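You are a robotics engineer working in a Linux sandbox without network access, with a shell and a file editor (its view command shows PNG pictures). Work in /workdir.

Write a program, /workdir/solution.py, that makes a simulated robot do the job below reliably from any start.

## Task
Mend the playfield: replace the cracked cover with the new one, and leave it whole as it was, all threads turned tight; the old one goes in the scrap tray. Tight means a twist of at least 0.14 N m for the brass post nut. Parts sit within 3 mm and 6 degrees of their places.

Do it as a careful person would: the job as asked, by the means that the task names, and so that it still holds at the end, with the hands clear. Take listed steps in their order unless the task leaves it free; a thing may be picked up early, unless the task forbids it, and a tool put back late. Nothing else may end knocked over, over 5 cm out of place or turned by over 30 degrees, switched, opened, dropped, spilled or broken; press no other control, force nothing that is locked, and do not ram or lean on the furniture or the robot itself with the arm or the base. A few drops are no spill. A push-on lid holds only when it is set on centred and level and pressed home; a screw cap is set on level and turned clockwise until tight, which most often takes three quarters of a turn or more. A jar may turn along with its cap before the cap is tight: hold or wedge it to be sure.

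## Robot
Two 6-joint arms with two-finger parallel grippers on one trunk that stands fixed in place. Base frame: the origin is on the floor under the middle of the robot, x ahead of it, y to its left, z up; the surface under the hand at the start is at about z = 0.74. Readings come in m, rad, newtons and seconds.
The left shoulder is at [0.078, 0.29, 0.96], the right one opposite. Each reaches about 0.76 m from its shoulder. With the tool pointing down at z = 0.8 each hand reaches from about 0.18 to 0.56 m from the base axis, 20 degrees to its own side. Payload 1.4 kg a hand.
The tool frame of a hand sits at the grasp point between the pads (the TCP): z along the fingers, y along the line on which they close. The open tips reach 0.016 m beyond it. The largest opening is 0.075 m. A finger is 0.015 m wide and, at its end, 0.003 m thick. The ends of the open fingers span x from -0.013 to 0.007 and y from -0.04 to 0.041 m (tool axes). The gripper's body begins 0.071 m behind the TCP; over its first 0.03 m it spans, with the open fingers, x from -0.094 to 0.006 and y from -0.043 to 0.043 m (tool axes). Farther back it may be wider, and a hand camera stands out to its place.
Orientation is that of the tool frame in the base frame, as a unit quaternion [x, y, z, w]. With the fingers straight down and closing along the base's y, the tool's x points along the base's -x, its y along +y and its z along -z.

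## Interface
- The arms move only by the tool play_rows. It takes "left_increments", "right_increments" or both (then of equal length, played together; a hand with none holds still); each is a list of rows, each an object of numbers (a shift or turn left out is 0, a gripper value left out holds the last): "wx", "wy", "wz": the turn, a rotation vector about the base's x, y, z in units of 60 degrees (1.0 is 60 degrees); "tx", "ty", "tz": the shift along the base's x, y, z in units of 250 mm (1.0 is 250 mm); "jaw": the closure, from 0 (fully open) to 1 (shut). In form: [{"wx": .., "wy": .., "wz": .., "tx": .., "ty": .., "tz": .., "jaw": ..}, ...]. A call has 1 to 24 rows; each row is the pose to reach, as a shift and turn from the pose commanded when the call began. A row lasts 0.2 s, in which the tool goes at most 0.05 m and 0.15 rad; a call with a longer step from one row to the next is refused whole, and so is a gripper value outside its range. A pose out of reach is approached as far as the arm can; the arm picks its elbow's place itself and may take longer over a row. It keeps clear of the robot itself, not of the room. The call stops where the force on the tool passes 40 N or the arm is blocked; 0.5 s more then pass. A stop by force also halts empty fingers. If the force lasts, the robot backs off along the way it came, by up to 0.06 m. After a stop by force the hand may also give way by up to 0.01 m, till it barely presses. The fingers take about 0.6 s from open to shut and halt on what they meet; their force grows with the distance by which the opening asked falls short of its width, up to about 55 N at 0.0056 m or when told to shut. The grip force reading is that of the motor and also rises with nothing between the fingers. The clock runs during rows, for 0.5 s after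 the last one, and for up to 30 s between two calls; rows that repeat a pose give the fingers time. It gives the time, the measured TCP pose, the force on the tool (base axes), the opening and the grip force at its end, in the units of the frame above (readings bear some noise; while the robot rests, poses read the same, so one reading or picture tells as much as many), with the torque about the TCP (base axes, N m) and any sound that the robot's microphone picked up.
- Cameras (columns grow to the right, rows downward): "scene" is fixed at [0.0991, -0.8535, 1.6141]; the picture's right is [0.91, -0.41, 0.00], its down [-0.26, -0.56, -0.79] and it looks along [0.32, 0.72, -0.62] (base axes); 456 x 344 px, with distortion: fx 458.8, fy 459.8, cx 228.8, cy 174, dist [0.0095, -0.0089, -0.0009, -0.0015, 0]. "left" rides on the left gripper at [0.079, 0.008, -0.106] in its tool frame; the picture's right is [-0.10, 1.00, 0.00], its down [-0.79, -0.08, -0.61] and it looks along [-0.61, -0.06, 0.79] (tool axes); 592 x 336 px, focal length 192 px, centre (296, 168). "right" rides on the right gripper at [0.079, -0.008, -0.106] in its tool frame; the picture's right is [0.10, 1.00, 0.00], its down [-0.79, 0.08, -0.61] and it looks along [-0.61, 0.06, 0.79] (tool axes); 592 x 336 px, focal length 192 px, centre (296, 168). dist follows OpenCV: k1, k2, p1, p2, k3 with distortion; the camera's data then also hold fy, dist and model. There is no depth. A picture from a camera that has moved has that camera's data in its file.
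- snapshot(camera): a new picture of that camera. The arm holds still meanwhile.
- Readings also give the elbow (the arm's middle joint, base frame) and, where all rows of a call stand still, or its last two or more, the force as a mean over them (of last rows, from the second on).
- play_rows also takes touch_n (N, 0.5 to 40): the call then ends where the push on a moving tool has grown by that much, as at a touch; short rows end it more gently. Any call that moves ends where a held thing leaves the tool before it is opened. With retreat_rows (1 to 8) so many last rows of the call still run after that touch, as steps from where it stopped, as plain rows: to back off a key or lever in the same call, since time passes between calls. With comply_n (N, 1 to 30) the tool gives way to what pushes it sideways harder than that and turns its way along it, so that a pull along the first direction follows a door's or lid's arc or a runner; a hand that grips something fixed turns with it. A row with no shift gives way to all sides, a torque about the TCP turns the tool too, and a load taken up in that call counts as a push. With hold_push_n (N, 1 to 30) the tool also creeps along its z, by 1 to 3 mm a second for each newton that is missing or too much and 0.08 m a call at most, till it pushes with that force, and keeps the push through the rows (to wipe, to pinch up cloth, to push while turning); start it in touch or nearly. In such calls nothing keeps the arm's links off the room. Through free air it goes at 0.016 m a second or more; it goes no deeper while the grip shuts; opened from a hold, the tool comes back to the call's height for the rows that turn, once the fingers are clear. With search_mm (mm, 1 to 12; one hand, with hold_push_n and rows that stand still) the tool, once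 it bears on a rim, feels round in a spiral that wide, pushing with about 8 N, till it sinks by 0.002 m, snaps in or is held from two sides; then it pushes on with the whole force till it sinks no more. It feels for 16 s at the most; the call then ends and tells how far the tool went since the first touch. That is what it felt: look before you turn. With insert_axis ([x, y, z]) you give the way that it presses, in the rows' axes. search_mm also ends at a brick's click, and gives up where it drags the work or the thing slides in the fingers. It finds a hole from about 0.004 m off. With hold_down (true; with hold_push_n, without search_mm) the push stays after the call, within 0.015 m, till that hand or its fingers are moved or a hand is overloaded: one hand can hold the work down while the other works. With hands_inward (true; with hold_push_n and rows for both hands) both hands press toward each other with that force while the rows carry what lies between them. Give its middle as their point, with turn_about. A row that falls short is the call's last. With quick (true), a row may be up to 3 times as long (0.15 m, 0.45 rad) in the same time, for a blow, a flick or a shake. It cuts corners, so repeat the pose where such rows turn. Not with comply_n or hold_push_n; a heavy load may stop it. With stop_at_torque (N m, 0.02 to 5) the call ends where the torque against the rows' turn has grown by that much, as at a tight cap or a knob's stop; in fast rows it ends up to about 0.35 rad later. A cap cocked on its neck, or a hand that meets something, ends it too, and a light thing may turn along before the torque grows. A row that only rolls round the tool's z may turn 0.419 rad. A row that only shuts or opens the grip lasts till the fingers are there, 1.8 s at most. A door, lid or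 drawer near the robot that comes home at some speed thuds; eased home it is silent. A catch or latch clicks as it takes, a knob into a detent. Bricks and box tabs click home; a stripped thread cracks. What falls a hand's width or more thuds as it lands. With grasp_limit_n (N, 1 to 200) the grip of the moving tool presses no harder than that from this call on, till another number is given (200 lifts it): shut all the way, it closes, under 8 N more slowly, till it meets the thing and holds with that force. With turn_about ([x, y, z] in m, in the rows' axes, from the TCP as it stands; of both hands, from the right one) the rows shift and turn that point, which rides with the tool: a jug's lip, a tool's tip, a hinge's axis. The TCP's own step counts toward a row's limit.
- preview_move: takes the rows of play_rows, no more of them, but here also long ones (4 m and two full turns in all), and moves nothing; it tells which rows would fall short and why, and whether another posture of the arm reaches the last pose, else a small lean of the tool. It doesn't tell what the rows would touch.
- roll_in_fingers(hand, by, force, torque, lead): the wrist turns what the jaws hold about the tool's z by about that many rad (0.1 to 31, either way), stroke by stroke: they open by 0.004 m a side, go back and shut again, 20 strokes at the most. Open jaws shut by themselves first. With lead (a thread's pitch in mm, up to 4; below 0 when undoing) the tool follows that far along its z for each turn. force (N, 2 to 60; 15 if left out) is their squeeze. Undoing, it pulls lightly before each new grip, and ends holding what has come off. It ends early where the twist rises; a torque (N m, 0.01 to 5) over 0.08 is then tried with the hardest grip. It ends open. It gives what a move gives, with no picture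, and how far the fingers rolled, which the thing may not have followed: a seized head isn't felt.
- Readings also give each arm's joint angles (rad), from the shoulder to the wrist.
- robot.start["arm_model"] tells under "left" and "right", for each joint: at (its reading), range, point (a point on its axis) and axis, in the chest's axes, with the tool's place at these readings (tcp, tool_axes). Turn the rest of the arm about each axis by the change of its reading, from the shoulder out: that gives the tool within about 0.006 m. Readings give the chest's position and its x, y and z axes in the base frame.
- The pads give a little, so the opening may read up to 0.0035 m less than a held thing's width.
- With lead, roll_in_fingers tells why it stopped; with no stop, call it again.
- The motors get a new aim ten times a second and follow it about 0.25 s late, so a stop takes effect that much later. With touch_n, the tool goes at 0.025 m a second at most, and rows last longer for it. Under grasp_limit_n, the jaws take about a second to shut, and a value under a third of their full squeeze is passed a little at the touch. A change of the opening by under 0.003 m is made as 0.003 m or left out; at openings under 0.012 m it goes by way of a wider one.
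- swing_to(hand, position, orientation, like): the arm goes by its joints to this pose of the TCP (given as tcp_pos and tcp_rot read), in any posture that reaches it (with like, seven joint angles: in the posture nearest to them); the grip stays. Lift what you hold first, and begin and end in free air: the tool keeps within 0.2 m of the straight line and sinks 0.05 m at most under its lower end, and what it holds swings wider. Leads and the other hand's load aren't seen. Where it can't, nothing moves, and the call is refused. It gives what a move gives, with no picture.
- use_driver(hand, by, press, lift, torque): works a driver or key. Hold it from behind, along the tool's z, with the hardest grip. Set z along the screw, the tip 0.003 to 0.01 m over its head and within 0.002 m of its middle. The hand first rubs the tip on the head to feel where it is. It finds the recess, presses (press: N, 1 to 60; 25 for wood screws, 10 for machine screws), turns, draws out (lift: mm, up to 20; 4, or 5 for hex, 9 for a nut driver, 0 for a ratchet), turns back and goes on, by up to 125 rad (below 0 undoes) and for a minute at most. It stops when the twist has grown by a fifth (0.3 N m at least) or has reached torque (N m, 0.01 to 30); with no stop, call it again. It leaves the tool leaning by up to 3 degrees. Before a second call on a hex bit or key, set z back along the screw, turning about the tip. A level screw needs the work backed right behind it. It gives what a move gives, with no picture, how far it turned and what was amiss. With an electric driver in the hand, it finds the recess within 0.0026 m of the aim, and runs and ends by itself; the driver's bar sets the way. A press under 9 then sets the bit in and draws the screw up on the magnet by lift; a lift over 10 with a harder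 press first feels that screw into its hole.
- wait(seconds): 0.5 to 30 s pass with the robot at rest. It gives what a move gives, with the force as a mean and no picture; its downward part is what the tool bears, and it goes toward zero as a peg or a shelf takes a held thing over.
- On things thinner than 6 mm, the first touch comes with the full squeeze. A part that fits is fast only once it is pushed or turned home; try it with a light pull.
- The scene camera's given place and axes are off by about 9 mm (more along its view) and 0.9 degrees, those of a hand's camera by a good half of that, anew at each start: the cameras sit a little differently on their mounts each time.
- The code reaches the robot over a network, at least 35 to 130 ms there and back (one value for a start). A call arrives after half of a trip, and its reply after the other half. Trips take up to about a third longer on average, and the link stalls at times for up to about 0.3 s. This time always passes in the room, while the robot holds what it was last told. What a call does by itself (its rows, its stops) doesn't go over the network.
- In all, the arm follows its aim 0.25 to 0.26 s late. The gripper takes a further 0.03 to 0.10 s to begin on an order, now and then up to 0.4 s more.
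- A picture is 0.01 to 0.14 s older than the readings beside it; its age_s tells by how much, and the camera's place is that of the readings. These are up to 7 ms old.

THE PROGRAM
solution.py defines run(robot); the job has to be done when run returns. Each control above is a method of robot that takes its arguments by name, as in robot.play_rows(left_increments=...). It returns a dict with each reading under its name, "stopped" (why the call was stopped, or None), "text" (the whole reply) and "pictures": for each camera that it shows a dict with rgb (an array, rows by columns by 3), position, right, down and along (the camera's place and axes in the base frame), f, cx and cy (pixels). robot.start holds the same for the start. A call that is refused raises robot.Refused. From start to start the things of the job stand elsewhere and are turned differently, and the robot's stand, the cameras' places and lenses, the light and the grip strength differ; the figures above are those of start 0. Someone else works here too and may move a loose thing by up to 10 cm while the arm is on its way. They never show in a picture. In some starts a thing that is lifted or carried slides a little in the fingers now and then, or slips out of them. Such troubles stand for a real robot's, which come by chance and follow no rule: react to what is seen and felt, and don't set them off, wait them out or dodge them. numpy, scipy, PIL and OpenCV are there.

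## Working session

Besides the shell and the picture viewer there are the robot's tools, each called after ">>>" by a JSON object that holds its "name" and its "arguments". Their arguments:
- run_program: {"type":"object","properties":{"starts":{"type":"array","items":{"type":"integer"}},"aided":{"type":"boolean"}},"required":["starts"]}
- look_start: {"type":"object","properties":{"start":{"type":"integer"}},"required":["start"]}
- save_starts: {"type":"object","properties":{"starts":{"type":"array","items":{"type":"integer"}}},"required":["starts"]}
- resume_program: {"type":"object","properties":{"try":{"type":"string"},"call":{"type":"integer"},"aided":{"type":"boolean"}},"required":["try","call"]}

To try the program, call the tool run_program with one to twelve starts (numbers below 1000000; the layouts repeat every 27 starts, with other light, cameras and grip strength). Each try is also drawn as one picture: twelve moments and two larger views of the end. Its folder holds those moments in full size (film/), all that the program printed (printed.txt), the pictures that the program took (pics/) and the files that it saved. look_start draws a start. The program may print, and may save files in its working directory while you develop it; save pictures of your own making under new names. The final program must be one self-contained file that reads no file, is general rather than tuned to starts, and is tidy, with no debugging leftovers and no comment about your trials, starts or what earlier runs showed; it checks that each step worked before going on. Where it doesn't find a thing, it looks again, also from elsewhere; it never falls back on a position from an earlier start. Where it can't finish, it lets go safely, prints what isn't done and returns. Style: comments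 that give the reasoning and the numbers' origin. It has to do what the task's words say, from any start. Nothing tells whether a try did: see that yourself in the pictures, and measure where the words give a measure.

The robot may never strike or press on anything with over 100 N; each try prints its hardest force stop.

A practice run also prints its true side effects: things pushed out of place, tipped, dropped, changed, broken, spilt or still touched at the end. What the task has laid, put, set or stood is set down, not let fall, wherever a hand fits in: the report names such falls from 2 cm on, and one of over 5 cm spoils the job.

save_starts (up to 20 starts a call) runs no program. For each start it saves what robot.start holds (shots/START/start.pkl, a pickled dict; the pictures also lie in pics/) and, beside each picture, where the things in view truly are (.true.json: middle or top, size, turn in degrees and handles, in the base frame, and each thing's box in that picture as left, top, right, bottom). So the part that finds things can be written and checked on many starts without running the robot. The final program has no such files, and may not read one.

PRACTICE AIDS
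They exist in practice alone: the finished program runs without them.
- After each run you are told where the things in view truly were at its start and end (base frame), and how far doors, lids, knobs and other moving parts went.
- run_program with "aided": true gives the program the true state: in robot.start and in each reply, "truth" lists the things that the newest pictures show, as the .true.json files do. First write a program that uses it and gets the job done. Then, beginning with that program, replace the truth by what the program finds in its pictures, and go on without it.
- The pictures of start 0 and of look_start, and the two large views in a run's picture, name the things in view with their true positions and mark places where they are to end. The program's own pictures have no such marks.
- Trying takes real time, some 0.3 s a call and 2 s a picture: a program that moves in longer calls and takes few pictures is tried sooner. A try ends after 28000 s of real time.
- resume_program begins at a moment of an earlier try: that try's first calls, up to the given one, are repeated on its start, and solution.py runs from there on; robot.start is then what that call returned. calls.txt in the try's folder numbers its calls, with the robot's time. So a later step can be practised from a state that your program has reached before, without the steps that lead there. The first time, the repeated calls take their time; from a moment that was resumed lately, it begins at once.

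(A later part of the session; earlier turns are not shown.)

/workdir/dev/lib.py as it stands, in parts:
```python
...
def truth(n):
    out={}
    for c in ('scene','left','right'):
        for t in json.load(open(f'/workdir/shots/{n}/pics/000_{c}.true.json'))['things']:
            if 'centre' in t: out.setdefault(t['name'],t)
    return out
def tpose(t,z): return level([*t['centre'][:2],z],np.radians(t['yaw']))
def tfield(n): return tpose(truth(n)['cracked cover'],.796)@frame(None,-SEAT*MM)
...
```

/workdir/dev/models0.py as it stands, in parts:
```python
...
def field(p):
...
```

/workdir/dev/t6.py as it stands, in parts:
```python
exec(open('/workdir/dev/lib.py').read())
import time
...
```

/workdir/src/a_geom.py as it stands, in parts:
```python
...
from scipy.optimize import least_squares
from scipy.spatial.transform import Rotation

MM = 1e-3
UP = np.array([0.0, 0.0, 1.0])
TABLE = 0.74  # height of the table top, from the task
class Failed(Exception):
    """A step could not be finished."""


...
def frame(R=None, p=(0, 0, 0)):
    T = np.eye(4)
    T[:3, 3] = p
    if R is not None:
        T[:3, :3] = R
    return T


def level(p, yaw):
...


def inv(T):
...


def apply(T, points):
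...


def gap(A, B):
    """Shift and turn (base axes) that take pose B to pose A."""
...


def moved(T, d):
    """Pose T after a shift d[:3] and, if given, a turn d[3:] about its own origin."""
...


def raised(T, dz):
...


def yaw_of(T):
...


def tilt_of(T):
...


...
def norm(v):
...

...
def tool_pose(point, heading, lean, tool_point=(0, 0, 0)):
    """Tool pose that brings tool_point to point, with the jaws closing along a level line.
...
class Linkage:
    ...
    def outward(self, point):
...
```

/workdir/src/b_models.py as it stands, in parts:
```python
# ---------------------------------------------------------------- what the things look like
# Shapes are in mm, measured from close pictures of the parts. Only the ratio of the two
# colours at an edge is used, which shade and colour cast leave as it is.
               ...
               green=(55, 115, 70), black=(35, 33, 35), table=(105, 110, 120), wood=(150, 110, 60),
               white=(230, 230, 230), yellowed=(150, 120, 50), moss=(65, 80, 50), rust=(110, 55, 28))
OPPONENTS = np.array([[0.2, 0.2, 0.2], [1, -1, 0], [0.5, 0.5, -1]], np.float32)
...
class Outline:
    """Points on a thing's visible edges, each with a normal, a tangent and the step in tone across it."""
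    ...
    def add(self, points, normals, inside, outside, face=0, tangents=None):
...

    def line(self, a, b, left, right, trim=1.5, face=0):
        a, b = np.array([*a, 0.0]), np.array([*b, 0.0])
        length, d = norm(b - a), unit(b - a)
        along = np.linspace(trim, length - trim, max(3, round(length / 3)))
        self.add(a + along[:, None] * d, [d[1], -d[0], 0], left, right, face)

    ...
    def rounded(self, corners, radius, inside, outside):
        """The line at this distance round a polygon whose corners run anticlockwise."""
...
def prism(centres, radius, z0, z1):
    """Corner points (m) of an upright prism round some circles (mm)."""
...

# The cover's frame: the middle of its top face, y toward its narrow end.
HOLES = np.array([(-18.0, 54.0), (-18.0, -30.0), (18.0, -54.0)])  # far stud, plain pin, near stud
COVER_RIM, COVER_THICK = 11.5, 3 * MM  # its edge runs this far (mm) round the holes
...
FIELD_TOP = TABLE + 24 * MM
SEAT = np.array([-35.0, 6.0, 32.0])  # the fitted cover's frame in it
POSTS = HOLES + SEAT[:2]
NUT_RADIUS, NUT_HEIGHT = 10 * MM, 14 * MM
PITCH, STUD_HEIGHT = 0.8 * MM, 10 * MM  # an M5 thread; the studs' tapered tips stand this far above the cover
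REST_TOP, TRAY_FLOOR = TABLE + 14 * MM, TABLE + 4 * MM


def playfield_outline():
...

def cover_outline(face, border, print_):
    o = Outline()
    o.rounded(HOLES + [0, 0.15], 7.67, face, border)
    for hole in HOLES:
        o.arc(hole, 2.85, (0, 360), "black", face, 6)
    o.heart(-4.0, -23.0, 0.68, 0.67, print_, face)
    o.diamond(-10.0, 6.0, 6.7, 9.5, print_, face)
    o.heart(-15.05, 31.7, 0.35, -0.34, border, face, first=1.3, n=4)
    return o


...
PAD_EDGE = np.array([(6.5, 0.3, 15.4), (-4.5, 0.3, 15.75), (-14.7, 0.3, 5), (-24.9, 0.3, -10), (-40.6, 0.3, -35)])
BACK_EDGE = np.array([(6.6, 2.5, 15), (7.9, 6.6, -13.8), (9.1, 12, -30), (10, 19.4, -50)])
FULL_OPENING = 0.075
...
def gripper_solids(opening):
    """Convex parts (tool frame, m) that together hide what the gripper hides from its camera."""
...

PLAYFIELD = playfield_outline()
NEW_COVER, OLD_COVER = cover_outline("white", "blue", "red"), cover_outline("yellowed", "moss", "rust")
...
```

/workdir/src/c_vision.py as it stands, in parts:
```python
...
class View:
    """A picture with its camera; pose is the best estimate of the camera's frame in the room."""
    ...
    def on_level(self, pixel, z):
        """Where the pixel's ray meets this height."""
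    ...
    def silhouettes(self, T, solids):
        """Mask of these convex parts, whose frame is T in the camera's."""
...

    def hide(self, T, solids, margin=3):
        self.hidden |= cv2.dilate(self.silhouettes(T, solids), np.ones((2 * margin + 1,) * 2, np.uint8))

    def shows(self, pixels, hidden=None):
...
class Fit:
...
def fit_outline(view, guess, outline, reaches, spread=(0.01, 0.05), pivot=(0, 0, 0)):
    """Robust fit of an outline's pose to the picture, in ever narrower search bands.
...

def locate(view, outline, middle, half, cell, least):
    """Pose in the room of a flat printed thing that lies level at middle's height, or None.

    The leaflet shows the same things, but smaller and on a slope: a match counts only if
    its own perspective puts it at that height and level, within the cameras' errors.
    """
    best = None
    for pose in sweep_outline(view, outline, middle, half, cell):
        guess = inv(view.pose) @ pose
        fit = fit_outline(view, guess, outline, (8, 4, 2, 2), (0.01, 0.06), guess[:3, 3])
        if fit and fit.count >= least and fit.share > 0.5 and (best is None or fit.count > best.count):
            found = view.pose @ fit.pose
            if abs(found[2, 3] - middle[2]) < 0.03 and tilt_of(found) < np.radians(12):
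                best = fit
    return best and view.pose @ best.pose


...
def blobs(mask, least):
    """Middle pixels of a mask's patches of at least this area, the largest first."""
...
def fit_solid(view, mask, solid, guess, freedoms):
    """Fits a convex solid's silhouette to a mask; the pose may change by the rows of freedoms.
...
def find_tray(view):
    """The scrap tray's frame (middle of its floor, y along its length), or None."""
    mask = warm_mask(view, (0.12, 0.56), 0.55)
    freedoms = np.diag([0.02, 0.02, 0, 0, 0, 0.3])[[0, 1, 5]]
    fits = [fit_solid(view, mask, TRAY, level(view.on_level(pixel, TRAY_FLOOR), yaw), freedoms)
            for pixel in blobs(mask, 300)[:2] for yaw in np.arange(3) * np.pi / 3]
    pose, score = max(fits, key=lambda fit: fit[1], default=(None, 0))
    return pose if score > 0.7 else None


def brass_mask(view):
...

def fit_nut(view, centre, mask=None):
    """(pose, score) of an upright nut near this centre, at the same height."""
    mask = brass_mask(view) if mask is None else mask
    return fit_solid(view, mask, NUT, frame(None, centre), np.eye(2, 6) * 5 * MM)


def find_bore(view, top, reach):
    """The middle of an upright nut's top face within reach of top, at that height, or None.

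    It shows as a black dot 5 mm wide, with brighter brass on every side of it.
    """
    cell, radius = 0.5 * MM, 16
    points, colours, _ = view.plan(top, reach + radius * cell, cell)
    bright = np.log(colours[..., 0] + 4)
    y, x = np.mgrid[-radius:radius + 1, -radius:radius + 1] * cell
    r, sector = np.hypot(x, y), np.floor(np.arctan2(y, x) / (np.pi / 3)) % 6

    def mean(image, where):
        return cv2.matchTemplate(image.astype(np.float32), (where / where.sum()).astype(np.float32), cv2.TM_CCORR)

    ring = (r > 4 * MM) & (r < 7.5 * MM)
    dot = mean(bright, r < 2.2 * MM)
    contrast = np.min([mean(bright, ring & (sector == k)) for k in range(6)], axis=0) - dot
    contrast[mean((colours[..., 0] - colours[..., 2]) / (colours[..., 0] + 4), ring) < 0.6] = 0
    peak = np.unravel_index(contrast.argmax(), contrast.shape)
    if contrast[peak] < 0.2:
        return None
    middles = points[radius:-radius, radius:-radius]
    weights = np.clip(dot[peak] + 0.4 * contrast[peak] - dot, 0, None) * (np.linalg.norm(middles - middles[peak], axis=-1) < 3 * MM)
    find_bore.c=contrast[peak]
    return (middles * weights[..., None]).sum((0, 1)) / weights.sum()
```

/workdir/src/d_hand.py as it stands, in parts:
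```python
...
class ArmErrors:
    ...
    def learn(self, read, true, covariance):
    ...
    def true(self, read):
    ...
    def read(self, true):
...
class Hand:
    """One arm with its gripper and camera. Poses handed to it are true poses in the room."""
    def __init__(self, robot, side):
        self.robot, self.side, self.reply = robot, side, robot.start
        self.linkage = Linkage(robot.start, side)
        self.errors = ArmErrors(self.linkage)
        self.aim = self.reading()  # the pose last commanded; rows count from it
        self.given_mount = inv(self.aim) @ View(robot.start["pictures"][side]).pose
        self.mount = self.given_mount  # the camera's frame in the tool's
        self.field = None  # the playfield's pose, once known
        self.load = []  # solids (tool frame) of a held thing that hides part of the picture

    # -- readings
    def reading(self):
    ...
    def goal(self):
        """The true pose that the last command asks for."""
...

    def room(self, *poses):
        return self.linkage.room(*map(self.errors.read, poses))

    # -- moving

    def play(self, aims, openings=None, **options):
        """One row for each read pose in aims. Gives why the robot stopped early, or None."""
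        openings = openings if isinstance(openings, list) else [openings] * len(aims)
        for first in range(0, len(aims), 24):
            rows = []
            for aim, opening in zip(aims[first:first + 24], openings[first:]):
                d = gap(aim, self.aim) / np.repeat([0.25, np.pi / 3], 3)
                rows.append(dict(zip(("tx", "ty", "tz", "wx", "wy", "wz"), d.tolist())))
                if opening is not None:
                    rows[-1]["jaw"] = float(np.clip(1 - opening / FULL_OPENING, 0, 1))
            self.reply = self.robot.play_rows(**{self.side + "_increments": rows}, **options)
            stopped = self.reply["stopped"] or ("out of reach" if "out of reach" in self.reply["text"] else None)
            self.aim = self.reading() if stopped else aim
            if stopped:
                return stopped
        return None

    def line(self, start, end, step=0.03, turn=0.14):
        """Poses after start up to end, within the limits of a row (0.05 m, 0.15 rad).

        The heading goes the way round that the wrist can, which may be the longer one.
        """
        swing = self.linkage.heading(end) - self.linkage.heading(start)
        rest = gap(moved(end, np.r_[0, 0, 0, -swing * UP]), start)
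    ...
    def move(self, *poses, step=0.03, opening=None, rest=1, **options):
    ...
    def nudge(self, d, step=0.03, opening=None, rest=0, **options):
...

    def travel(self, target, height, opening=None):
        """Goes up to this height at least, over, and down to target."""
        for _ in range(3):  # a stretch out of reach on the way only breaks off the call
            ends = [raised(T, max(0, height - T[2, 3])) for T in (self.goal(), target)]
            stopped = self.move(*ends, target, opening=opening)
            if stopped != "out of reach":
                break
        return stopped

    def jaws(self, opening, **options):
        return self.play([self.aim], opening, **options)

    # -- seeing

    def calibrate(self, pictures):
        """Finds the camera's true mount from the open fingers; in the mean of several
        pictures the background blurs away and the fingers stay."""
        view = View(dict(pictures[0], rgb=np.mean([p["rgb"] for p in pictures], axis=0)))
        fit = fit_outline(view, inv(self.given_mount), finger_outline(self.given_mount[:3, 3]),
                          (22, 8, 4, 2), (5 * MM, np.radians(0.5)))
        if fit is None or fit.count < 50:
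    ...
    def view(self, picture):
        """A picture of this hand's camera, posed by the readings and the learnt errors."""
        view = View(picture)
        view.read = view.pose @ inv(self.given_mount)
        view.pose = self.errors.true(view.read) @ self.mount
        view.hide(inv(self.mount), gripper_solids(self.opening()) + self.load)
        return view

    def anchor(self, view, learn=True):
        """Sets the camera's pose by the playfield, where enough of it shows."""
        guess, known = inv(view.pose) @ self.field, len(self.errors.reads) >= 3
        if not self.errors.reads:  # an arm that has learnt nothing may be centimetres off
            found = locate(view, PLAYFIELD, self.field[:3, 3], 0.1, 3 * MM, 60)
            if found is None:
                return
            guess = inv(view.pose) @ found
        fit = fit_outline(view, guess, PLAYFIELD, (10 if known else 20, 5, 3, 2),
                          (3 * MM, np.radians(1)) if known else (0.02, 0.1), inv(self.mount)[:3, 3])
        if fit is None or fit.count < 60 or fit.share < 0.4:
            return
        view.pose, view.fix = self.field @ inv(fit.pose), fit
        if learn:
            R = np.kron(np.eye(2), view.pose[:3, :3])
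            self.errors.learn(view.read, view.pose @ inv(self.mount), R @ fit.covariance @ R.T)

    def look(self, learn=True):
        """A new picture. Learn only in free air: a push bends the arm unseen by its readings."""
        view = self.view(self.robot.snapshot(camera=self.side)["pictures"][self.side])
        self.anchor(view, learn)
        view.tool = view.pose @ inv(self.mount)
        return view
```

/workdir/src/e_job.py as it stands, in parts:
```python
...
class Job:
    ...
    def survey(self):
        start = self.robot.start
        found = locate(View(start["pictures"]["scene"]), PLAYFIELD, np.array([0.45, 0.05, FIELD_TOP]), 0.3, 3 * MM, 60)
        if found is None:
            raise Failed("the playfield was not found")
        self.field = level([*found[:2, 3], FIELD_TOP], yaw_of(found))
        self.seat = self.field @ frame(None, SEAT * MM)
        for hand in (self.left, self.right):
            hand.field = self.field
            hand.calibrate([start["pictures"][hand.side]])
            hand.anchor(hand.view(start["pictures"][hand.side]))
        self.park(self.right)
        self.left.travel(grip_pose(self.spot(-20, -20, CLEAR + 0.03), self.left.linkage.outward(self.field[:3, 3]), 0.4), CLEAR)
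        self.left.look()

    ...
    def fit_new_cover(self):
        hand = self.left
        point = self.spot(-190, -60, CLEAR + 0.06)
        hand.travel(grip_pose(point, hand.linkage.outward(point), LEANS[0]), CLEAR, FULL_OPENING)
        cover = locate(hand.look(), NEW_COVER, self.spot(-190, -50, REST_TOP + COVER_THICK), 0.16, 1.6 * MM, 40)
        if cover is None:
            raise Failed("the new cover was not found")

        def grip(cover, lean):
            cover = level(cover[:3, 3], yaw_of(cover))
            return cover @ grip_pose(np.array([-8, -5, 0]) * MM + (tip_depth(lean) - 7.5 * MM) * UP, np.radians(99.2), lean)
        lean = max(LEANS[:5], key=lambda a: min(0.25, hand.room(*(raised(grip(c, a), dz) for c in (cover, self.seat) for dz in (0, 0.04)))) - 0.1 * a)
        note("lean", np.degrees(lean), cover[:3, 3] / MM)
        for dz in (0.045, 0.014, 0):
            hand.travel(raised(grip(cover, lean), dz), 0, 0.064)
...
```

```bash
cd /workdir && mkdir -p old && cp -r src old/src1 && cp dev/dbg.py old/dbg1.py && rm src/e_job.py && python3 - <<'E'
import re
p='src/a_geom.py'; s=open(p).read()
s=s.replace("from scipy.spatial.transform import Rotation","from scipy.spatial import ConvexHull\nfrom scipy.spatial.transform import Rotation")
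s=s.replace('''    """A step could not be finished."""''','''    """A step went amiss; another try may mend it."""''')
open(p,'w').write(s)

p='src/b_models.py'; s=open(p).read()
s=s.replace('''white=(230, 230, 230), yellowed=(150, 120, 50), moss=(65, 80, 50), rust=(110, 55, 28))''','''white=(230, 230, 230), yellowed=(150, 120, 50), moss=(65, 80, 50), rust=(110, 55, 28),
               orange=(200, 90, 20))''')
s=s.replace('''NUT_RADIUS, NUT_HEIGHT = 10 * MM, 14 * MM
PITCH, STUD_HEIGHT = 0.8 * MM, 10 * MM  # an M5 thread; the studs' tapered tips stand this far above the cover
REST_TOP, TRAY_FLOOR = TABLE + 14 * MM, TABLE + 4 * MM
''','''FAR, NEAR = 0, 2
COVER_TOP, REST_TOP, TRAY_FLOOR = FIELD_TOP + SEAT[2] * MM, TABLE + 14 * MM, TABLE + 4 * MM
PITCH, THREAD = 0.8 * MM, 4.8 * MM  # an M5 thread, which a nut leaves after six turns
STUD_HEIGHT = 10 * MM  # the studs' tapered tips stand this far above the cover

# Convex solids, as corner points. A nut's frame is the middle of its underside; its bore shows
# as a black dot a little below its top face. The tray's is the middle of its floor.
NUT, BORE = np.vstack([prism([(0, 0)], 10, 4, 14), prism([(0, 0)], 5.5, 0, 4)]), 13.2 * MM * UP
COVER = prism(HOLES, COVER_RIM, -3, 0)
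RAILS = [prism([(-34, y), (34, y)], 6, -17, -3) for y in (23, -37)]  # of the rest, in the cover's frame
TRAY = np.vstack([prism(corners(45, 75), *part) for part in ((10, 18, 21), (3, -2, 18))])
TRAY_WALLS = [prism(corners(51, 81)[[k - 1, k]], 4, -4, 21) for k in range(4)]
SLAB, LEAFLET = prism(corners(109, 84), 1, -24, 0), prism([(-210, 148), (210, 148)], 1, -24, -20)
LEAFLET = np.vstack([LEAFLET, LEAFLET + [0, 0.19, 0], LEAFLET + [0, 0.134, 0.262]])
FITTINGS = [prism(POSTS, 13, 0, 32), np.vstack([prism([(28, -36)], 14, 0, 18), prism([(90, -60)], 8, 0, 18)])]
STUDS = [prism([POSTS[post]], 11, 30, 47) for post in (FAR, NEAR)]  # with their nuts
''')
s=s.replace('''# The cover's frame: the middle''','''def corners(x, y):
    return np.array([(-x, -y), (x, -y), (x, y), (-x, y)])


# The cover's frame: the middle''')
s=re.sub(r"    flipper = np.vstack.*\n    o.solids = .*\n","    o.solids = FITTINGS + STUDS\n",s)
s=s.replace('''def cover_outline(face, border, print_):
    o = Outline()
''','''def cover_outline(face, border, print_, ground=None):
    o = Outline()
    if ground:
        o.rounded(HOLES, COVER_RIM, border, ground)
''')
s=s[:s.index("PLAYFIELD = playfield_outline()")]+'''def gripper_points(opening):
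    """Points (tool frame, m) on the fingers' edges, and on the body's front and the camera's case."""
    finger = np.vstack([np.linspace(a, b, 5) for edge in (PAD_EDGE, BACK_EDGE) for a, b in zip(edge, edge[1:])])
    finger = finger * MM + [0, opening / 2, 0]
    body = np.mgrid[-94:7:20, -60:61:20, -71:-70].reshape(3, -1).T
    camera = np.mgrid[57:102:22, -30:31:20, -128:-83:22].reshape(3, -1).T
    return np.vstack([finger, finger * [1, -1, 1]]), np.vstack([body, camera]) * MM


PLAYFIELD = playfield_outline()
NEW_COVER = cover_outline("white", "blue", "red")
OLD_COVER, SCRAPPED_COVER = (cover_outline("yellowed", "moss", "rust", ground) for ground in (None, "orange"))
'''
open(p,'w').write(s)

p='src/c_vision.py'; s=open(p).read()
s=s.replace("    find_bore.c=contrast[peak]\n","")
s=s.replace('''def fit_nut(view, centre, mask=None):
    """(pose, score) of an upright nut near this centre, at the same height."""
    mask = brass_mask(view) if mask is None else mask
    return fit_solid(view, mask, NUT, frame(None, centre), np.eye(2, 6) * 5 * MM)
''','''def fit_nut(view, mask, foot):
    """(pose, score) of an upright nut near this foot, at the same height."""
    return fit_solid(view, mask, NUT, frame(None, foot), np.eye(2, 6) * 5 * MM)
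''')
s=s.replace('''def locate(view, outline, middle, half, cell, least):''','''def refit(view, outline, guess, spread=(4 * MM, 0.06), least=30):
    """Pose in the room of a printed thing that lies close to the guess, or None."""
    local = inv(view.pose) @ guess
    fits = (fit_outline(view, local, outline, (reach, 4, 2, 2), spread, local[:3, 3]) for reach in (8, 16))
    return next((view.pose @ fit.pose for fit in fits if fit and fit.count >= least and fit.share > 0.45), None)


def locate(view, outline, middle, half, cell, least):''')
s=s.replace("(0.12, 0.56), 0.55","(0.08, 0.56), 0.55")
open(p,'w').write(s)

p='src/d_hand.py'; s=open(p).read()
s=s.replace('''        self.load = []  # solids (tool frame) of a held thing that hides part of the picture
''','''        self.held, self.shape = None, None  # a carried thing's frame in the tool's, and its solid
''')
s=s.replace('''    def room(self, *poses):
        return self.linkage.room(*map(self.errors.read, poses))
''','''    def room(self, *poses):
        return self.linkage.room(*(moved(T, gap(T, self.errors.true(T))) for T in poses))

    def bottom(self, T):
        """Height of the carried thing's lowest point with the tool at T."""
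        return apply(T @ self.held, self.shape)[:, 2].min()
''')
a=s.index("    def play(self"); b=s.index("    def line(self")
s=s[:a]+'''    def play(self, aims, openings=None, **options):
        """One row for each read pose in aims. Tells whether they were all within reach."""
        openings = openings if isinstance(openings, list) else [openings] * len(aims)
        for first in range(0, len(aims), 24):
            rows = []
            for aim, opening in zip(aims[first:first + 24], openings[first:]):
                d = gap(aim, self.aim) / np.repeat([0.25, np.pi / 3], 3)
                rows.append(dict(zip(("tx", "ty", "tz", "wx", "wy", "wz"), d.tolist())))
                if opening is not None:
                    rows[-1]["jaw"] = float(np.clip(1 - opening / FULL_OPENING, 0, 1))
            try:
                self.reply = self.robot.play_rows(**{self.side + "_increments": rows}, **options)
            except self.robot.Refused as refusal:
                raise Failed(f"a move was refused: {refusal}")
            short = "out of reach" in self.reply["text"]
            self.aim = self.reading() if short or self.reply["stopped"] else aim  # as the robot does
            if short:
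                return False
            if self.reply["stopped"]:
                raise Failed(f"the {self.side} arm stopped: {self.reply['stopped']}")
        return True

'''+s[b:]
a=s.index("    def travel(self"); b=s.index("    # -- seeing")
s=s[:a]+'''    def travel(self, target, height, opening=None, step=0.03):
        """Goes up to this height at least, over, and down to target."""
        for _ in range(3):  # a stretch out of reach on the way only breaks off the call
            start = self.goal()
            low = norm((target - start)[:2, 3]) < 0.015  # a shift on the spot needs no lift
            ends = [raised(T, max(0, height - T[2, 3])) for T in (start, target) if not low]
            if self.move(*ends, target, opening=opening, step=step):
                return
        if norm(gap(target, self.pose())[:3]) > 0.02:
            raise Failed(f"a place is out of the {self.side} arm's reach")

    def carry(self, target):
        """Takes the held thing to target, gently and just high enough to clear the studs."""
        under = max(T[2, 3] - self.bottom(T) for T in (self.goal(), target))
        self.travel(target, COVER_TOP + STUD_HEIGHT + 6 * MM + under, step=0.015)

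    def jaws(self, opening, **options):
        self.play([self.aim], opening, **options)

    def release(self, opening):
        self.held = self.shape = None
        self.jaws(opening)
        self.nudge(0.035 * UP, 0.012)

    def approach(self, find, heights, tolerance):
        """Steers by pictures to the pose find(view), by way of these heights above it.

        Each step is the error that one picture shows, so the arm's sag and the camera's own
        errors drop out. The gears' play of about 2 mm may call for a few last corrections.
        """
        for height in heights:
            view = self.look()
            self.nudge(gap(raised(find(view), height), view.tool), 0.012, rest=1)
        for last in (False, False, False, True):
            view = self.look(learn=not heights)
            error = gap(find(view), view.tool)
            if norm(error[:2]) < tolerance and abs(error[2]) < 2 * MM and norm(error[3:]) < 0.02 or last:
                break
            self.nudge(error, 0.012, rest=1)
        if norm(error[:3]) > tolerance + 4 * MM:
            raise Failed(f"the {self.side} hand does not get to its place")
        return view

'''+s[b:]
s=s.replace('''        view.hide(inv(self.mount), gripper_solids(self.opening()) + self.load)
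        return view
''','''        view.hide(inv(self.mount), gripper_solids(self.opening()))
        return view
''')
s=s[:s.index("    def look(self")]+'''    def look(self, learn=True):
        """A new picture. Learn only in free air: a push bends the arm unseen by its readings."""
        view = self.view(self.robot.snapshot(camera=self.side)["pictures"][self.side])
        self.anchor(self.past_load(view), learn, view)
        view.tool = view.pose @ inv(self.mount)
        return view
'''
open(p,'w').write(s)
E
python3 - <<'E'
p='/workdir/src/d_hand.py'; s=open(p).read()
a=s.index("    def anchor(self")
s=s[:a]+'''    def past_load(self, view):
        """The view with the carried thing blanked out."""
        return view if self.held is None else view.without(view.pose @ inv(self.mount) @ self.held, [self.shape])

    def anchor(self, view, learn=True):
        """Sets the camera's pose by the playfield, where enough of it shows."""
        guess, known = inv(view.pose) @ self.field, len(self.errors.reads) >= 3
        if not self.errors.reads:  # an arm that has learnt nothing may be centimetres off
            found = locate(view, PLAYFIELD, self.field[:3, 3], 0.1, 3 * MM, 60)
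            if found is None:
                return
            guess = inv(view.pose) @ found
        fit = fit_outline(self.past_load(view), guess, PLAYFIELD, (10 if known else 20, 5, 3, 2),
                          (3 * MM, np.radians(1)) if known else (0.02, 0.1), inv(self.mount)[:3, 3])
        if fit is None or fit.count < 60 or fit.share < 0.4:
            return
        view.pose, view.fix = self.field @ inv(fit.pose), fit
        if learn:
            R = np.kron(np.eye(2), view.pose[:3, :3])
            self.errors.learn(view.read, view.pose @ inv(self.mount), R @ fit.covariance @ R.T)

    def look(self, learn=True):
        """A new picture. Learn only in free air: a push bends the arm unseen by its readings."""
        view = self.view(self.robot.snapshot(camera=self.side)["pictures"][self.side])
        self.anchor(view, learn)
        view.tool = view.pose @ inv(self.mount)
        return view


'''
s=s.replace('''        view.hide(inv(self.mount), gripper_solids(self.opening()))
        return view
''','''        return view.without(view.pose @ inv(self.mount), gripper_solids(self.opening()))
''')
open(p,'w').write(s)
p='/workdir/src/c_vision.py'; s=open(p).read()
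s=s.replace('''    def hide(self, T, solids, margin=3):
        self.hidden |= cv2.dilate(self.silhouettes(T, solids), np.ones((2 * margin + 1,) * 2, np.uint8))
''','''    def without(self, T, solids):
        """A copy that ignores these solids, whose frame is T in the room, and 3 pixels round them."""
        view = copy.copy(self)
        view.hidden = self.hidden | cv2.dilate(self.silhouettes(inv(self.pose) @ T, solids), np.ones((7, 7), np.uint8))
        return view
''')
s=s.replace("    points, colours, _ = view.plan(top, reach + radius * cell, cell)","    points, colours, seen = view.plan(top, reach + radius * cell, cell)")
s=s.replace("ring) < 0.6] = 0","ring) < 0.6] = 0\n    contrast[mean(seen, r < 2.2 * MM) < 0.3] = 0")
s=s.rstrip("\n")+"\n\n\n"
open(p,'w').write(s)
p='/workdir/src/a_geom.py'; s=open(p).read(); open(p,'w').write("import copy\n\n"+s)
p='/workdir/src/b_models.py'; s=open(p).read(); open(p,'w').write(s.rstrip("\n")+"\n\n\n")
E
cat > src/e_wrench.py <<'E'
# ---------------------------------------------------------------- gripping and turning a nut

PAD = np.array([0, 0, 10 * MM])  # the spot between the pads that takes things, 5.6 mm short of the tips
CLEAR = COVER_TOP + 0.05  # the TCP's height between places: the tips pass 2 cm over the nuts
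LEANS = np.radians(np.arange(10, 46, 5))  # beyond these the camera's case comes down to the table
NUT_OPENING, COVER_OPENING = 0.034, 0.066
TIGHT = 0.14  # N m, from the task


def grip_pose(point, heading, lean):
    return tool_pose(point, heading, lean, PAD)


def tip_depth(lean):
    """How far the fingertips' lowest corner lies below the spot PAD."""
    return 5.6 * MM * np.cos(lean) + 6.5 * MM * np.sin(lean)


def nut_grip(foot, heading, lean):
    """Tool pose for a nut that stands on the point foot: the tips stay 4 mm above that."""
    return grip_pose(foot + (tip_depth(lean) + 4 * MM) * UP, heading, lean)


def holds_nut(hand):
    return 0.015 < hand.opening() < 0.023


class Wrench:
    """Strokes of one hand round a stud, between the headings left and right.

    The jaws close along a level line and the hand swings about the stud's own axis, so it
    may lean as much as its reach needs. A nut's rise is its height above the cover.
    Pads that slip round a nut twist it with about 0.008 N m for each newton of squeeze,
    so the squeeze serves as a torque limit.
    """

    def __init__(self, hand, foot):
        self.hand, self.foot = hand, foot
        out, step = hand.linkage.outward(foot), np.radians(10)
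        plans = []
        for lean in LEANS[:6]:
            def fits(heading):
                return hand.room(*(nut_grip(foot + dz * UP, heading, lean) for dz in (0, 0.035))) > 0.1
            ends = [next((k for k in range(11) if not fits(out + sign * k * step)), 11) - 1 for sign in (-1, 1)]
            # A long stroke saves time, but a steep hand judges a nut's place better.
            plans.append((sum(ends) * step - 3 * lean, lean, out - ends[0] * step, out + ends[1] * step))
        _, self.lean, self.right, self.left = max(plans)
        if self.left - self.right < 0.5:
            raise Failed("a stud is out of reach")

    def pose(self, heading, rise):
        """Tool pose for the nut on the stud; one that is carried counts as it sits in the fingers."""
        foot = self.foot + max(rise, 0) * UP
        T = nut_grip(foot, heading, self.lean)
        return T if self.hand.held is None else moved(T, foot - (T @ self.hand.held)[:3, 3])

    def arc(self, start, end, rise, rise_after):
        """Read poses for quick rows of up to 0.3 rad."""
        n = int(np.ceil(abs(end - start) / 0.3))
        return [self.hand.errors.read(self.pose(*at)) for at in np.linspace((start, rise), (end, rise_after), n + 1)]

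    def turn(self, start, end, rise, squeeze):
        """Shuts the jaws on the nut and turns it, following the thread. Gives its new rise."""
        after = rise + PITCH * (end - start) / (2 * np.pi)
        self.hand.play([self.hand.aim] + self.arc(start, end, rise, after)[1:], 0, quick=True, grasp_limit_n=squeeze)
        if not holds_nut(self.hand):
            raise Failed("the fingers lost the nut on its stud")
        return after

    def reset(self, start, end, rise):
        """Lets off any pull, opens the jaws and swings them back round the nut."""
        aims = self.arc(start, end, rise, rise)
        self.hand.held = self.hand.shape = None
        aims = aims[:1] * 3 + self.arc(start, end, rise, rise)[1:]
        self.hand.play(aims + aims[-1:], [None] * 2 + [NUT_OPENING] * (len(aims) - 1), quick=True)

    def comes_up(self):
        """A light pull. The arm gives 2 N for each mm, so 6 mm make about 12 N on a nut that is fast."""
        start = self.hand.reading()[2, 3]
        for least in (2 * MM, 7 * MM):
            self.hand.nudge(6 * MM * UP, 3 * MM, rest=1)
            if self.hand.reading()[2, 3] - start < least:
                return False
        return True

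    def look_over(self, *headings):
        """The nut's rise as seen from just above, or None if the stud is bare.

        It is where the line of sight to the bore meets the stud's axis. The looks also teach
        the arm its errors along the stroke.
        """
        rises = []
        for heading in headings:
            self.hand.travel(self.pose(heading, 0.028), CLEAR, NUT_OPENING)
            view = self.hand.look()
            bore = find_bore(view, self.foot + BORE + THREAD / 2 * UP, 8 * MM)
            if bore is not None:
                ray = bore - view.pose[:3, 3]
                miss = bore + ray * ((self.foot - bore)[:2] @ ray[:2]) / (ray[:2] @ ray[:2]) - self.foot - BORE
                if norm(miss[:2]) < 3 * MM:
                    rises.append(miss[2])
        return float(np.median(rises)) if rises else None

    def straddle(self, heading, rise):
        """Lowers the open fingers round the nut."""
        self.hand.move(self.pose(heading, rise), step=0.012)
        self.hand.approach(lambda view: self.pose(heading, rise), (), 3 * MM)

    def undo(self, rise):
        """Turns the nut off and lifts it; the first two strokes take the hardest grip, to free it."""
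        self.straddle(self.right, rise)
        for stroke in itertools.count():
            rise = self.turn(self.right, self.left, rise, 200 if stroke < 2 else 30)
            if self.comes_up():
                self.hand.held, self.hand.shape = inv(self.pose(0, 0)) @ frame(None, self.foot), NUT
                return
            if rise > THREAD + 3 * PITCH:
                raise Failed("a nut does not come off")
            self.reset(self.left, self.right, rise)

    def catches(self):
        """Gives the nut that stands on the stud's tip a first stroke, and tells if it is then fast.

        The hand aims 3 mm below the thread's start, which presses with about 6 N.
        """
        self.turn(self.left, self.right, THREAD - 3 * MM, 30)
        return not self.comes_up()

    def run_down(self):
        """Turns the nut home with a light grip, which cannot strip it should it be cocked."""
        rise = THREAD - PITCH * (self.left - self.right) / (2 * np.pi)
        while True:
            self.reset(self.right, self.left, rise)
            if rise < -0.05 * PITCH:
                return
            rise = self.turn(self.left, self.right, rise, 18)

    def drag(self):
        """Mean twist against six small clockwise steps; the pads stick and slip, so one says little."""
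        twists = []
        for heading in self.left - min((self.left - self.right) / 7, 0.17) * np.arange(1, 8):
            self.hand.move(self.pose(heading, 0), rest=0)
            twists.append(self.hand.twist())
        return np.mean(twists[1:]), heading

    def tighten(self):
        """Turns till the pads slip at more than the twist asked for, the arm's own friction taken off."""
        self.straddle(self.left, 0)
        idle, heading = self.drag()
        for squeeze in (34, 42, 200, 200, 200, 200):
            self.reset(heading, self.left, 0)
            self.hand.jaws(0, grasp_limit_n=squeeze)
            twist, heading = self.drag()
            if holds_nut(self.hand) and twist - idle > 1.1 * TIGHT:
                self.hand.release(NUT_OPENING)
                return
            self.turn(heading, self.right, 0, squeeze) if heading > self.right + 0.1 else None
            heading = min(heading, self.right)
        raise Failed("a nut does not get tight")


E
sed -i 's/^import copy$/import copy\nimport itertools/' src/a_geom.py
cat > src/f_job.py <<'E'
# ---------------------------------------------------------------- what is in the way

class Room:
    """Convex solids round the things that a hand must not hit, by name."""

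    def __init__(self):
        self.hulls = {}

    def put(self, name, pose, solids):
        self.hulls[name] = [ConvexHull(apply(pose, solid)) for solid in solids]

    def distance(self, points):
        return min((points @ hull.equations[:, :3].T + hull.equations[:, 3]).max(1).min()
                   for hulls in self.hulls.values() for hull in hulls)

    def ground(self, point, names):
        """Height of the table, or of the uppermost of these things, at this place."""
        return max((hull.max_bound[2] for name in names for hull in self.hulls.get(name, [])
                    if (hull.equations @ [*point[:2], hull.max_bound[2] - 0.5 * MM, 1]).max() < 0), default=TABLE)


def best(options):
    """Of (merit, cost, *plan), the plan with the most merit less cost; None if none has merit."""
    options = [option for option in options if option[0] > 0]
    return max(options, key=lambda option: option[0] - option[1])[2:] if options else None


# ---------------------------------------------------------------- the job

# Places in the playfield's frame (mm). The nuts wait on its blue and red corners, a short
# and low way from their studs, or else on the table in front of it.
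PARKING = [(-96, 45), (-72, -66), (-96, -12), (0, -125), (-60, -125)]
LOOKOUTS = [(-40, -20), (-60, -160), (-200, -60), (-180, 70), (70, 30), (90, -140), (200, 0), (-210, -190)]
# Grips across a cover, as point (mm) and heading in its frame: between its two long edges,
# which passes between the rest's rails, and from the pin's corner to the edge opposite.
COVER_GRIPS = [(point, np.radians(heading + turn))
               for point, heading in (((-8, -5), 99.2), ((-5.4, -23), 106)) for turn in (0, 180)]


def cover_grip(point, heading, lean):
    """Tool pose in a cover's frame; the tips reach 4 mm below its underside."""
    return grip_pose(np.r_[point, -7] * MM + tip_depth(lean) * UP, heading, lean)


class Job:
    """Each step first looks how things stand, so that it can simply be run again after a mishap."""

    def __init__(self, robot):
        self.robot = robot
        self.hands = self.left, self.right = Hand(robot, "left"), Hand(robot, "right")
        self.hand = self.left  # the hand at work; the other one is parked
        self.room = Room()
        self.field = self.seat = self.tray = self.old = self.new = None  # poses as last seen
        self.nuts = {}  # the same for the nuts that are off their studs

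    # -- getting about

    def spot(self, x, y):
        """The point on the playfield or the table at x, y (mm) in the playfield's frame."""
        point = apply(self.field, [x * MM, y * MM, 0])
        return np.r_[point[:2], self.room.ground(point, ["slab"])]

    def park(self):
        side = np.sign(self.hand.linkage.base[1])
        self.hand.travel(tool_pose([0.25, 0.33 * side, 0.96], 0, LEANS[0]), CLEAR + 0.04, FULL_OPENING)

    def use(self, hand):
        if hand is not self.hand:
            self.park()
            self.hand = hand
        return hand

    def merit(self, hand, grip, opening):
        """How well a hand gets at a pose: 1 with 0.2 rad left in each joint and 9 mm round the
        gripper, 0 with 0.05 rad or 1 mm. The tips' nearness to the ground below them is no fault."""
        room = (hand.room(grip, raised(grip, 0.035)) - 0.05) / 0.15
        if room <= 0:
            return room
        fingers, body = (apply(grip, points) for points in gripper_points(opening))
        fingers[:, 2] = np.maximum(fingers[:, 2], self.room.ground(apply(grip, PAD), ["slab"]) + 0.01)
        free = min(self.room.distance(np.vstack([fingers, body])), body[:, 2].min() - TABLE)
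        return min(1, room, (free - MM) / (8 * MM))

    def stances(self, hand, point, leans):
        """(cost, heading, lean) for a hand at this point: steep and straight ahead costs least."""
        out = hand.linkage.outward(point)
        return [(0.5 * abs(lean) + 0.15 * abs(turn) + 0.3 * (hand is not self.hand), out + turn, lean)
                for turn in np.radians(np.arange(-90, 91, 15)) for lean in leans]

    def lookouts(self, near):
        """(view, place) from 13 cm above the table: over near, then all round, then from the sides."""
        places = [near] + sorted((self.spot(*place) for place in LOOKOUTS), key=lambda place: norm(place - near))
        for turn, place in itertools.product((0, 0.8, -0.8), places):
            point = np.r_[place[:2], TABLE + 0.13]
            plan = best((self.merit(hand, pose, FULL_OPENING), 2 * lean + 0.4 * (hand is not self.hand), hand, pose)
                        for hand in self.hands for lean in LEANS
                        for pose in [grip_pose(point, hand.linkage.outward(point) + turn, lean)])
            if plan:
                self.use(plan[0]).travel(plan[1], CLEAR, FULL_OPENING)
                yield self.hand.look(), place

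    def lay(self, target, ground, opening):
        """Sets the held thing down with the tool over target. The last 2 mm press it on the ground."""
        hand = self.hand
        target = raised(target, ground - hand.bottom(target))
        hand.carry(raised(target, 0.012))
        hand.nudge(gap(raised(target, -2 * MM), hand.look().tool), 4 * MM, rest=1)
        pose = target @ hand.held
        hand.release(opening)
        return pose

    def recover(self):
        """After a mishap the hand keeps what it still holds, or else opens; then it rises."""
        hand = self.hand
        if hand.held is not None:
            hand.jaws(0)
            if hand.opening() > 0.008:
                return hand.nudge(0.015 * UP, 5 * MM)
            self.note_place(hand.pose() @ hand.held)
        hand.release(min(max(hand.opening() + 0.012, NUT_OPENING), FULL_OPENING))

    # -- the start

    def find_playfield(self):
        """By the scene camera; should the arms hide it there, by the hands' cameras or with the arms aside."""
        def pictures():
            yield from (self.robot.start["pictures"][camera] for camera in ("scene", "left", "right"))
            for self.hand in (self.right, self.left):
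                self.park()
            yield self.robot.snapshot(camera="scene")["pictures"]["scene"]
        for picture in pictures():
            found = locate(View(picture), PLAYFIELD, np.array([0.45, 0.05, FIELD_TOP]), 0.3, 3 * MM, 60)
            if found is not None:
                return level([*found[:2, 3], FIELD_TOP], yaw_of(found))
        raise Failed("the playfield was not found")

    def survey(self):
        """Finds the playfield and gauges both hands by it. The playfield then defines the room's frame."""
        self.field = self.find_playfield()
        self.old = self.seat = self.field @ frame(None, SEAT * MM)
        self.room.put("slab", self.field, [SLAB])
        self.room.put("fittings", self.field, FITTINGS + STUDS + [LEAFLET])
        for hand in self.hands:
            hand.field, pictures = self.field, [self.robot.start["pictures"][hand.side]]
            while not hand.calibrate(pictures):
                if len(pictures) > 4:
                    raise Failed(f"the {hand.side} camera does not show its fingers")
                hand.nudge([0, 0, 0, 0, 0, 0.3 * (-1) ** len(pictures) * len(pictures)])
                pictures.append(self.robot.snapshot(camera=hand.side)["pictures"][hand.side])
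            hand.anchor(hand.view(pictures[0]))
        return True

    def find_parts(self):
        """Nothing is taken apart before the tray and the new cover are known to be there."""
        self.use(self.right)
        self.find_tray(self.spot(200, 0))
        self.use(self.left)
        self.find_new_cover(np.r_[self.spot(-200, -30)[:2], REST_TOP])
        return True

    def note_place(self, pose):
        pass

    # -- nuts

    def loose_nuts(self, view):
        """Poses of the nuts that show in a picture, apart from those on the studs."""
        view, nuts = self.hand.past_load(view).without(self.field, STUDS), []
        bore = find_bore(view, self.seat[:3, 3] + BORE, 0.07)  # brass is too like the old cover for a blob
        if bore is not None and abs(self.room.ground(bore, ["fittings"]) - COVER_TOP) < MM:
            nuts.append(frame(None, bore - BORE))
        view = view.without(self.old, [COVER])
        mask = brass_mask(view)
        for pixel in blobs(mask, 30)[:12]:
            feet = [view.on_level(pixel, z + 8 * MM) - 8 * MM * UP for z in (TABLE, FIELD_TOP, COVER_TOP)]
            fits = [fit_nut(view, mask, foot) for foot in feet
                    if abs(self.room.ground(foot, ["slab", "fittings"]) - foot[2]) < MM and self.within(foot)]
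            pose, score = max(fits, key=lambda fit: fit[1], default=(None, 0))
            if score > 0.6 and all(norm(gap(pose, nut)[:3]) > 0.015 for nut in nuts):
                nuts.append(pose)
        return nuts

    def within(self, point):
        """In front of the leaflet and its pictures, and short of the other work on the table."""
        x, y, _ = apply(inv(self.field), point)
        return abs(x) < 0.36 and -0.3 < y < 0.14

    def find_nut(self, post):
        """Looks for this stud's nut, starting where it was last seen; the other is noted as in the way."""
        near = self.nuts[post][:3, 3]
        others = [nut for other, nut in self.nuts.items() if other != post]
        for view, _ in self.lookouts(near):
            seen = self.loose_nuts(view)
            mine = [nut for nut in seen if all(norm(gap(nut, other)[:3]) > 0.015 for other in others)]
            if mine:
                self.nuts[post] = min(mine, key=lambda nut: norm(nut[:3, 3] - near))
                self.room.put("nuts", np.eye(4), [apply(nut, NUT) for nut in seen + others if nut is not self.nuts[post]])
                return self.nuts[post]
        raise Failed("a nut was not found")

    def take_nut(self, post, hand, heading, lean):
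        def grip(view):
            foot = self.nuts[post][:3, 3]
            bore = find_bore(view, foot + BORE, 0.01)
            if bore is None:
                raise Failed("a nut is not where it was")
            self.nuts[post] = frame(None, bore - BORE)
            return nut_grip(bore - BORE, heading, lean)
        self.use(hand).travel(nut_grip(self.nuts[post][:3, 3] + 0.035 * UP, heading, lean), CLEAR, NUT_OPENING)
        hand.approach(grip, (0.014, 0), 2 * MM)
        hand.jaws(0, grasp_limit_n=30)
        if not holds_nut(hand):
            raise Failed("the fingers missed a nut")
        view = hand.look(learn=False)
        grip(view)
        hand.held, hand.shape = inv(view.tool) @ self.nuts[post], NUT
        hand.held[1, 3] = 0  # the jaws have centred it

    def fetch_nut(self, post, leans):
        """Takes this stud's nut up in the left hand, at one of these leans."""
        foot = self.find_nut(post)[:3, 3]
        plan = best((self.merit(self.left, nut_grip(foot, heading, lean), NUT_OPENING), cost, self.left, heading, lean)
                    for cost, heading, lean in self.stances(self.left, foot, leans))
        if plan is None:
            raise Failed("a nut cannot be reached")
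        self.take_nut(post, *plan)

    def park_nut(self, post):
        """Stands the held nut on the nearest free parking place, and tells whether it is then seen there."""
        hand = self.hand
        nut = hand.goal() @ hand.held
        lean = np.arccos(-hand.held[2, 2])
        others = [other[:3, 3] for key, other in self.nuts.items() if key != post]
        self.room.put("nuts", np.eye(4), [NUT + other for other in others])
        feet = [foot for foot in (self.spot(*place) for place in PARKING) if all(norm(foot - o) > 0.04 for o in others)]
        plan = best((self.merit(hand, nut_grip(foot, heading, lean), NUT_OPENING), cost + 8 * norm(foot - nut[:3, 3]), foot, heading)
                    for foot in feet for cost, heading, _ in self.stances(hand, foot, [lean]))
        if plan is None:
            raise Failed("no place was found for a nut")
        self.nuts[post] = self.lay(nut_grip(*plan, lean), plan[0][2], NUT_OPENING)
        return find_bore(hand.look(), self.nuts[post][:3, 3] + BORE, 0.01) is not None

    def wrench(self, post):
        return Wrench(self.left, apply(self.seat, np.r_[HOLES[post], 0] * MM))

    def take_nut_off(self, post):
        if self.hand.held is None:
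            wrench = self.wrench(post)
            self.use(self.left)
            self.nuts.setdefault(post, frame(None, wrench.foot))
            rise = wrench.look_over(*np.linspace(wrench.left, wrench.right, 3))
            if rise is None:
                self.fetch_nut(post, LEANS)
            else:
                wrench.undo(np.clip(rise, 0, THREAD))
        return self.park_nut(post)

    def start_nut(self, wrench):
        """Sets the held nut on the stud's tip and turns it till the thread has caught."""
        hand, above = self.hand, STUD_HEIGHT + 5 * MM
        for ahead in (0, 3 * MM, -6 * MM):  # the camera judges least well how far forward the nut sits
            hand.held = moved(hand.held, ahead * np.array([np.cos(wrench.lean), 0, -np.sin(wrench.lean)]))
            hand.carry(wrench.pose(wrench.left, above))
            hand.approach(lambda view: wrench.pose(wrench.left, above), (), 1.2 * MM)
            hand.nudge((THREAD - 3 * MM - above) * UP, 3 * MM, rest=1)
            if wrench.catches():
                return True
        return False

    def put_nut_on(self, post):
        wrench = self.wrench(post)
        if self.hand.held is not None:
            self.park_nut(post)
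        self.use(self.left)
        rise = wrench.look_over(*np.linspace(wrench.right, wrench.left, 3))
        if rise is None:
            self.fetch_nut(post, [wrench.lean])
            caught = self.start_nut(wrench)
        else:
            wrench.straddle(wrench.left, THREAD - 3 * MM)
            caught = wrench.catches()
            if not caught:
                self.hand.held, self.hand.shape = inv(wrench.pose(0, 0)) @ frame(None, wrench.foot), NUT
        if not caught:
            raise Failed("a nut's thread does not catch")
        wrench.run_down()
        rise = wrench.look_over((wrench.left + wrench.right) / 2, wrench.left)
        if rise is not None and rise > THREAD / 2:
            wrench.look_over(wrench.right)
            wrench.undo(rise)
            raise Failed("a nut sticks on its thread")
        wrench.tighten()
        self.nuts.pop(post)
        return True

    # -- covers

    def find_tray(self, near):
        for view, _ in self.lookouts(near):
            if self.see_tray(view):
                return
        raise Failed("the scrap tray was not found")

    def see_tray(self, view):
        tray = find_tray(self.hand.past_load(view))
        if tray is not None:
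            self.tray = tray
            self.room.put("tray", tray, TRAY_WALLS)
        return tray is not None

    def find_cover(self, kinds, near):
        """kinds: (outline, height of the ground) for each way in which the cover may lie."""
        for view, place in self.lookouts(near):
            for outline, z in sorted(kinds, key=lambda kind: abs(kind[1] - near[2])):
                cover = locate(view, outline, np.r_[place[:2], z + COVER_THICK], 0.14, 1.4 * MM, 40)
                if cover is not None and self.within(cover[:3, 3]):
                    return cover
        raise Failed("a cover was not found")

    def find_new_cover(self, near):
        self.new = self.find_cover([(NEW_COVER, z) for z in (TABLE, REST_TOP, FIELD_TOP, COVER_TOP - COVER_THICK)], near)
        self.room.put("cover", self.new, [COVER])
        if abs(self.new[2, 3] - REST_TOP - COVER_THICK) < 5 * MM and tilt_of(self.new) < 0.05:
            self.room.put("rest", level([*self.new[:2, 3], REST_TOP + COVER_THICK], yaw_of(self.new)), RAILS)

    def take_cover(self, outline, cover, places):
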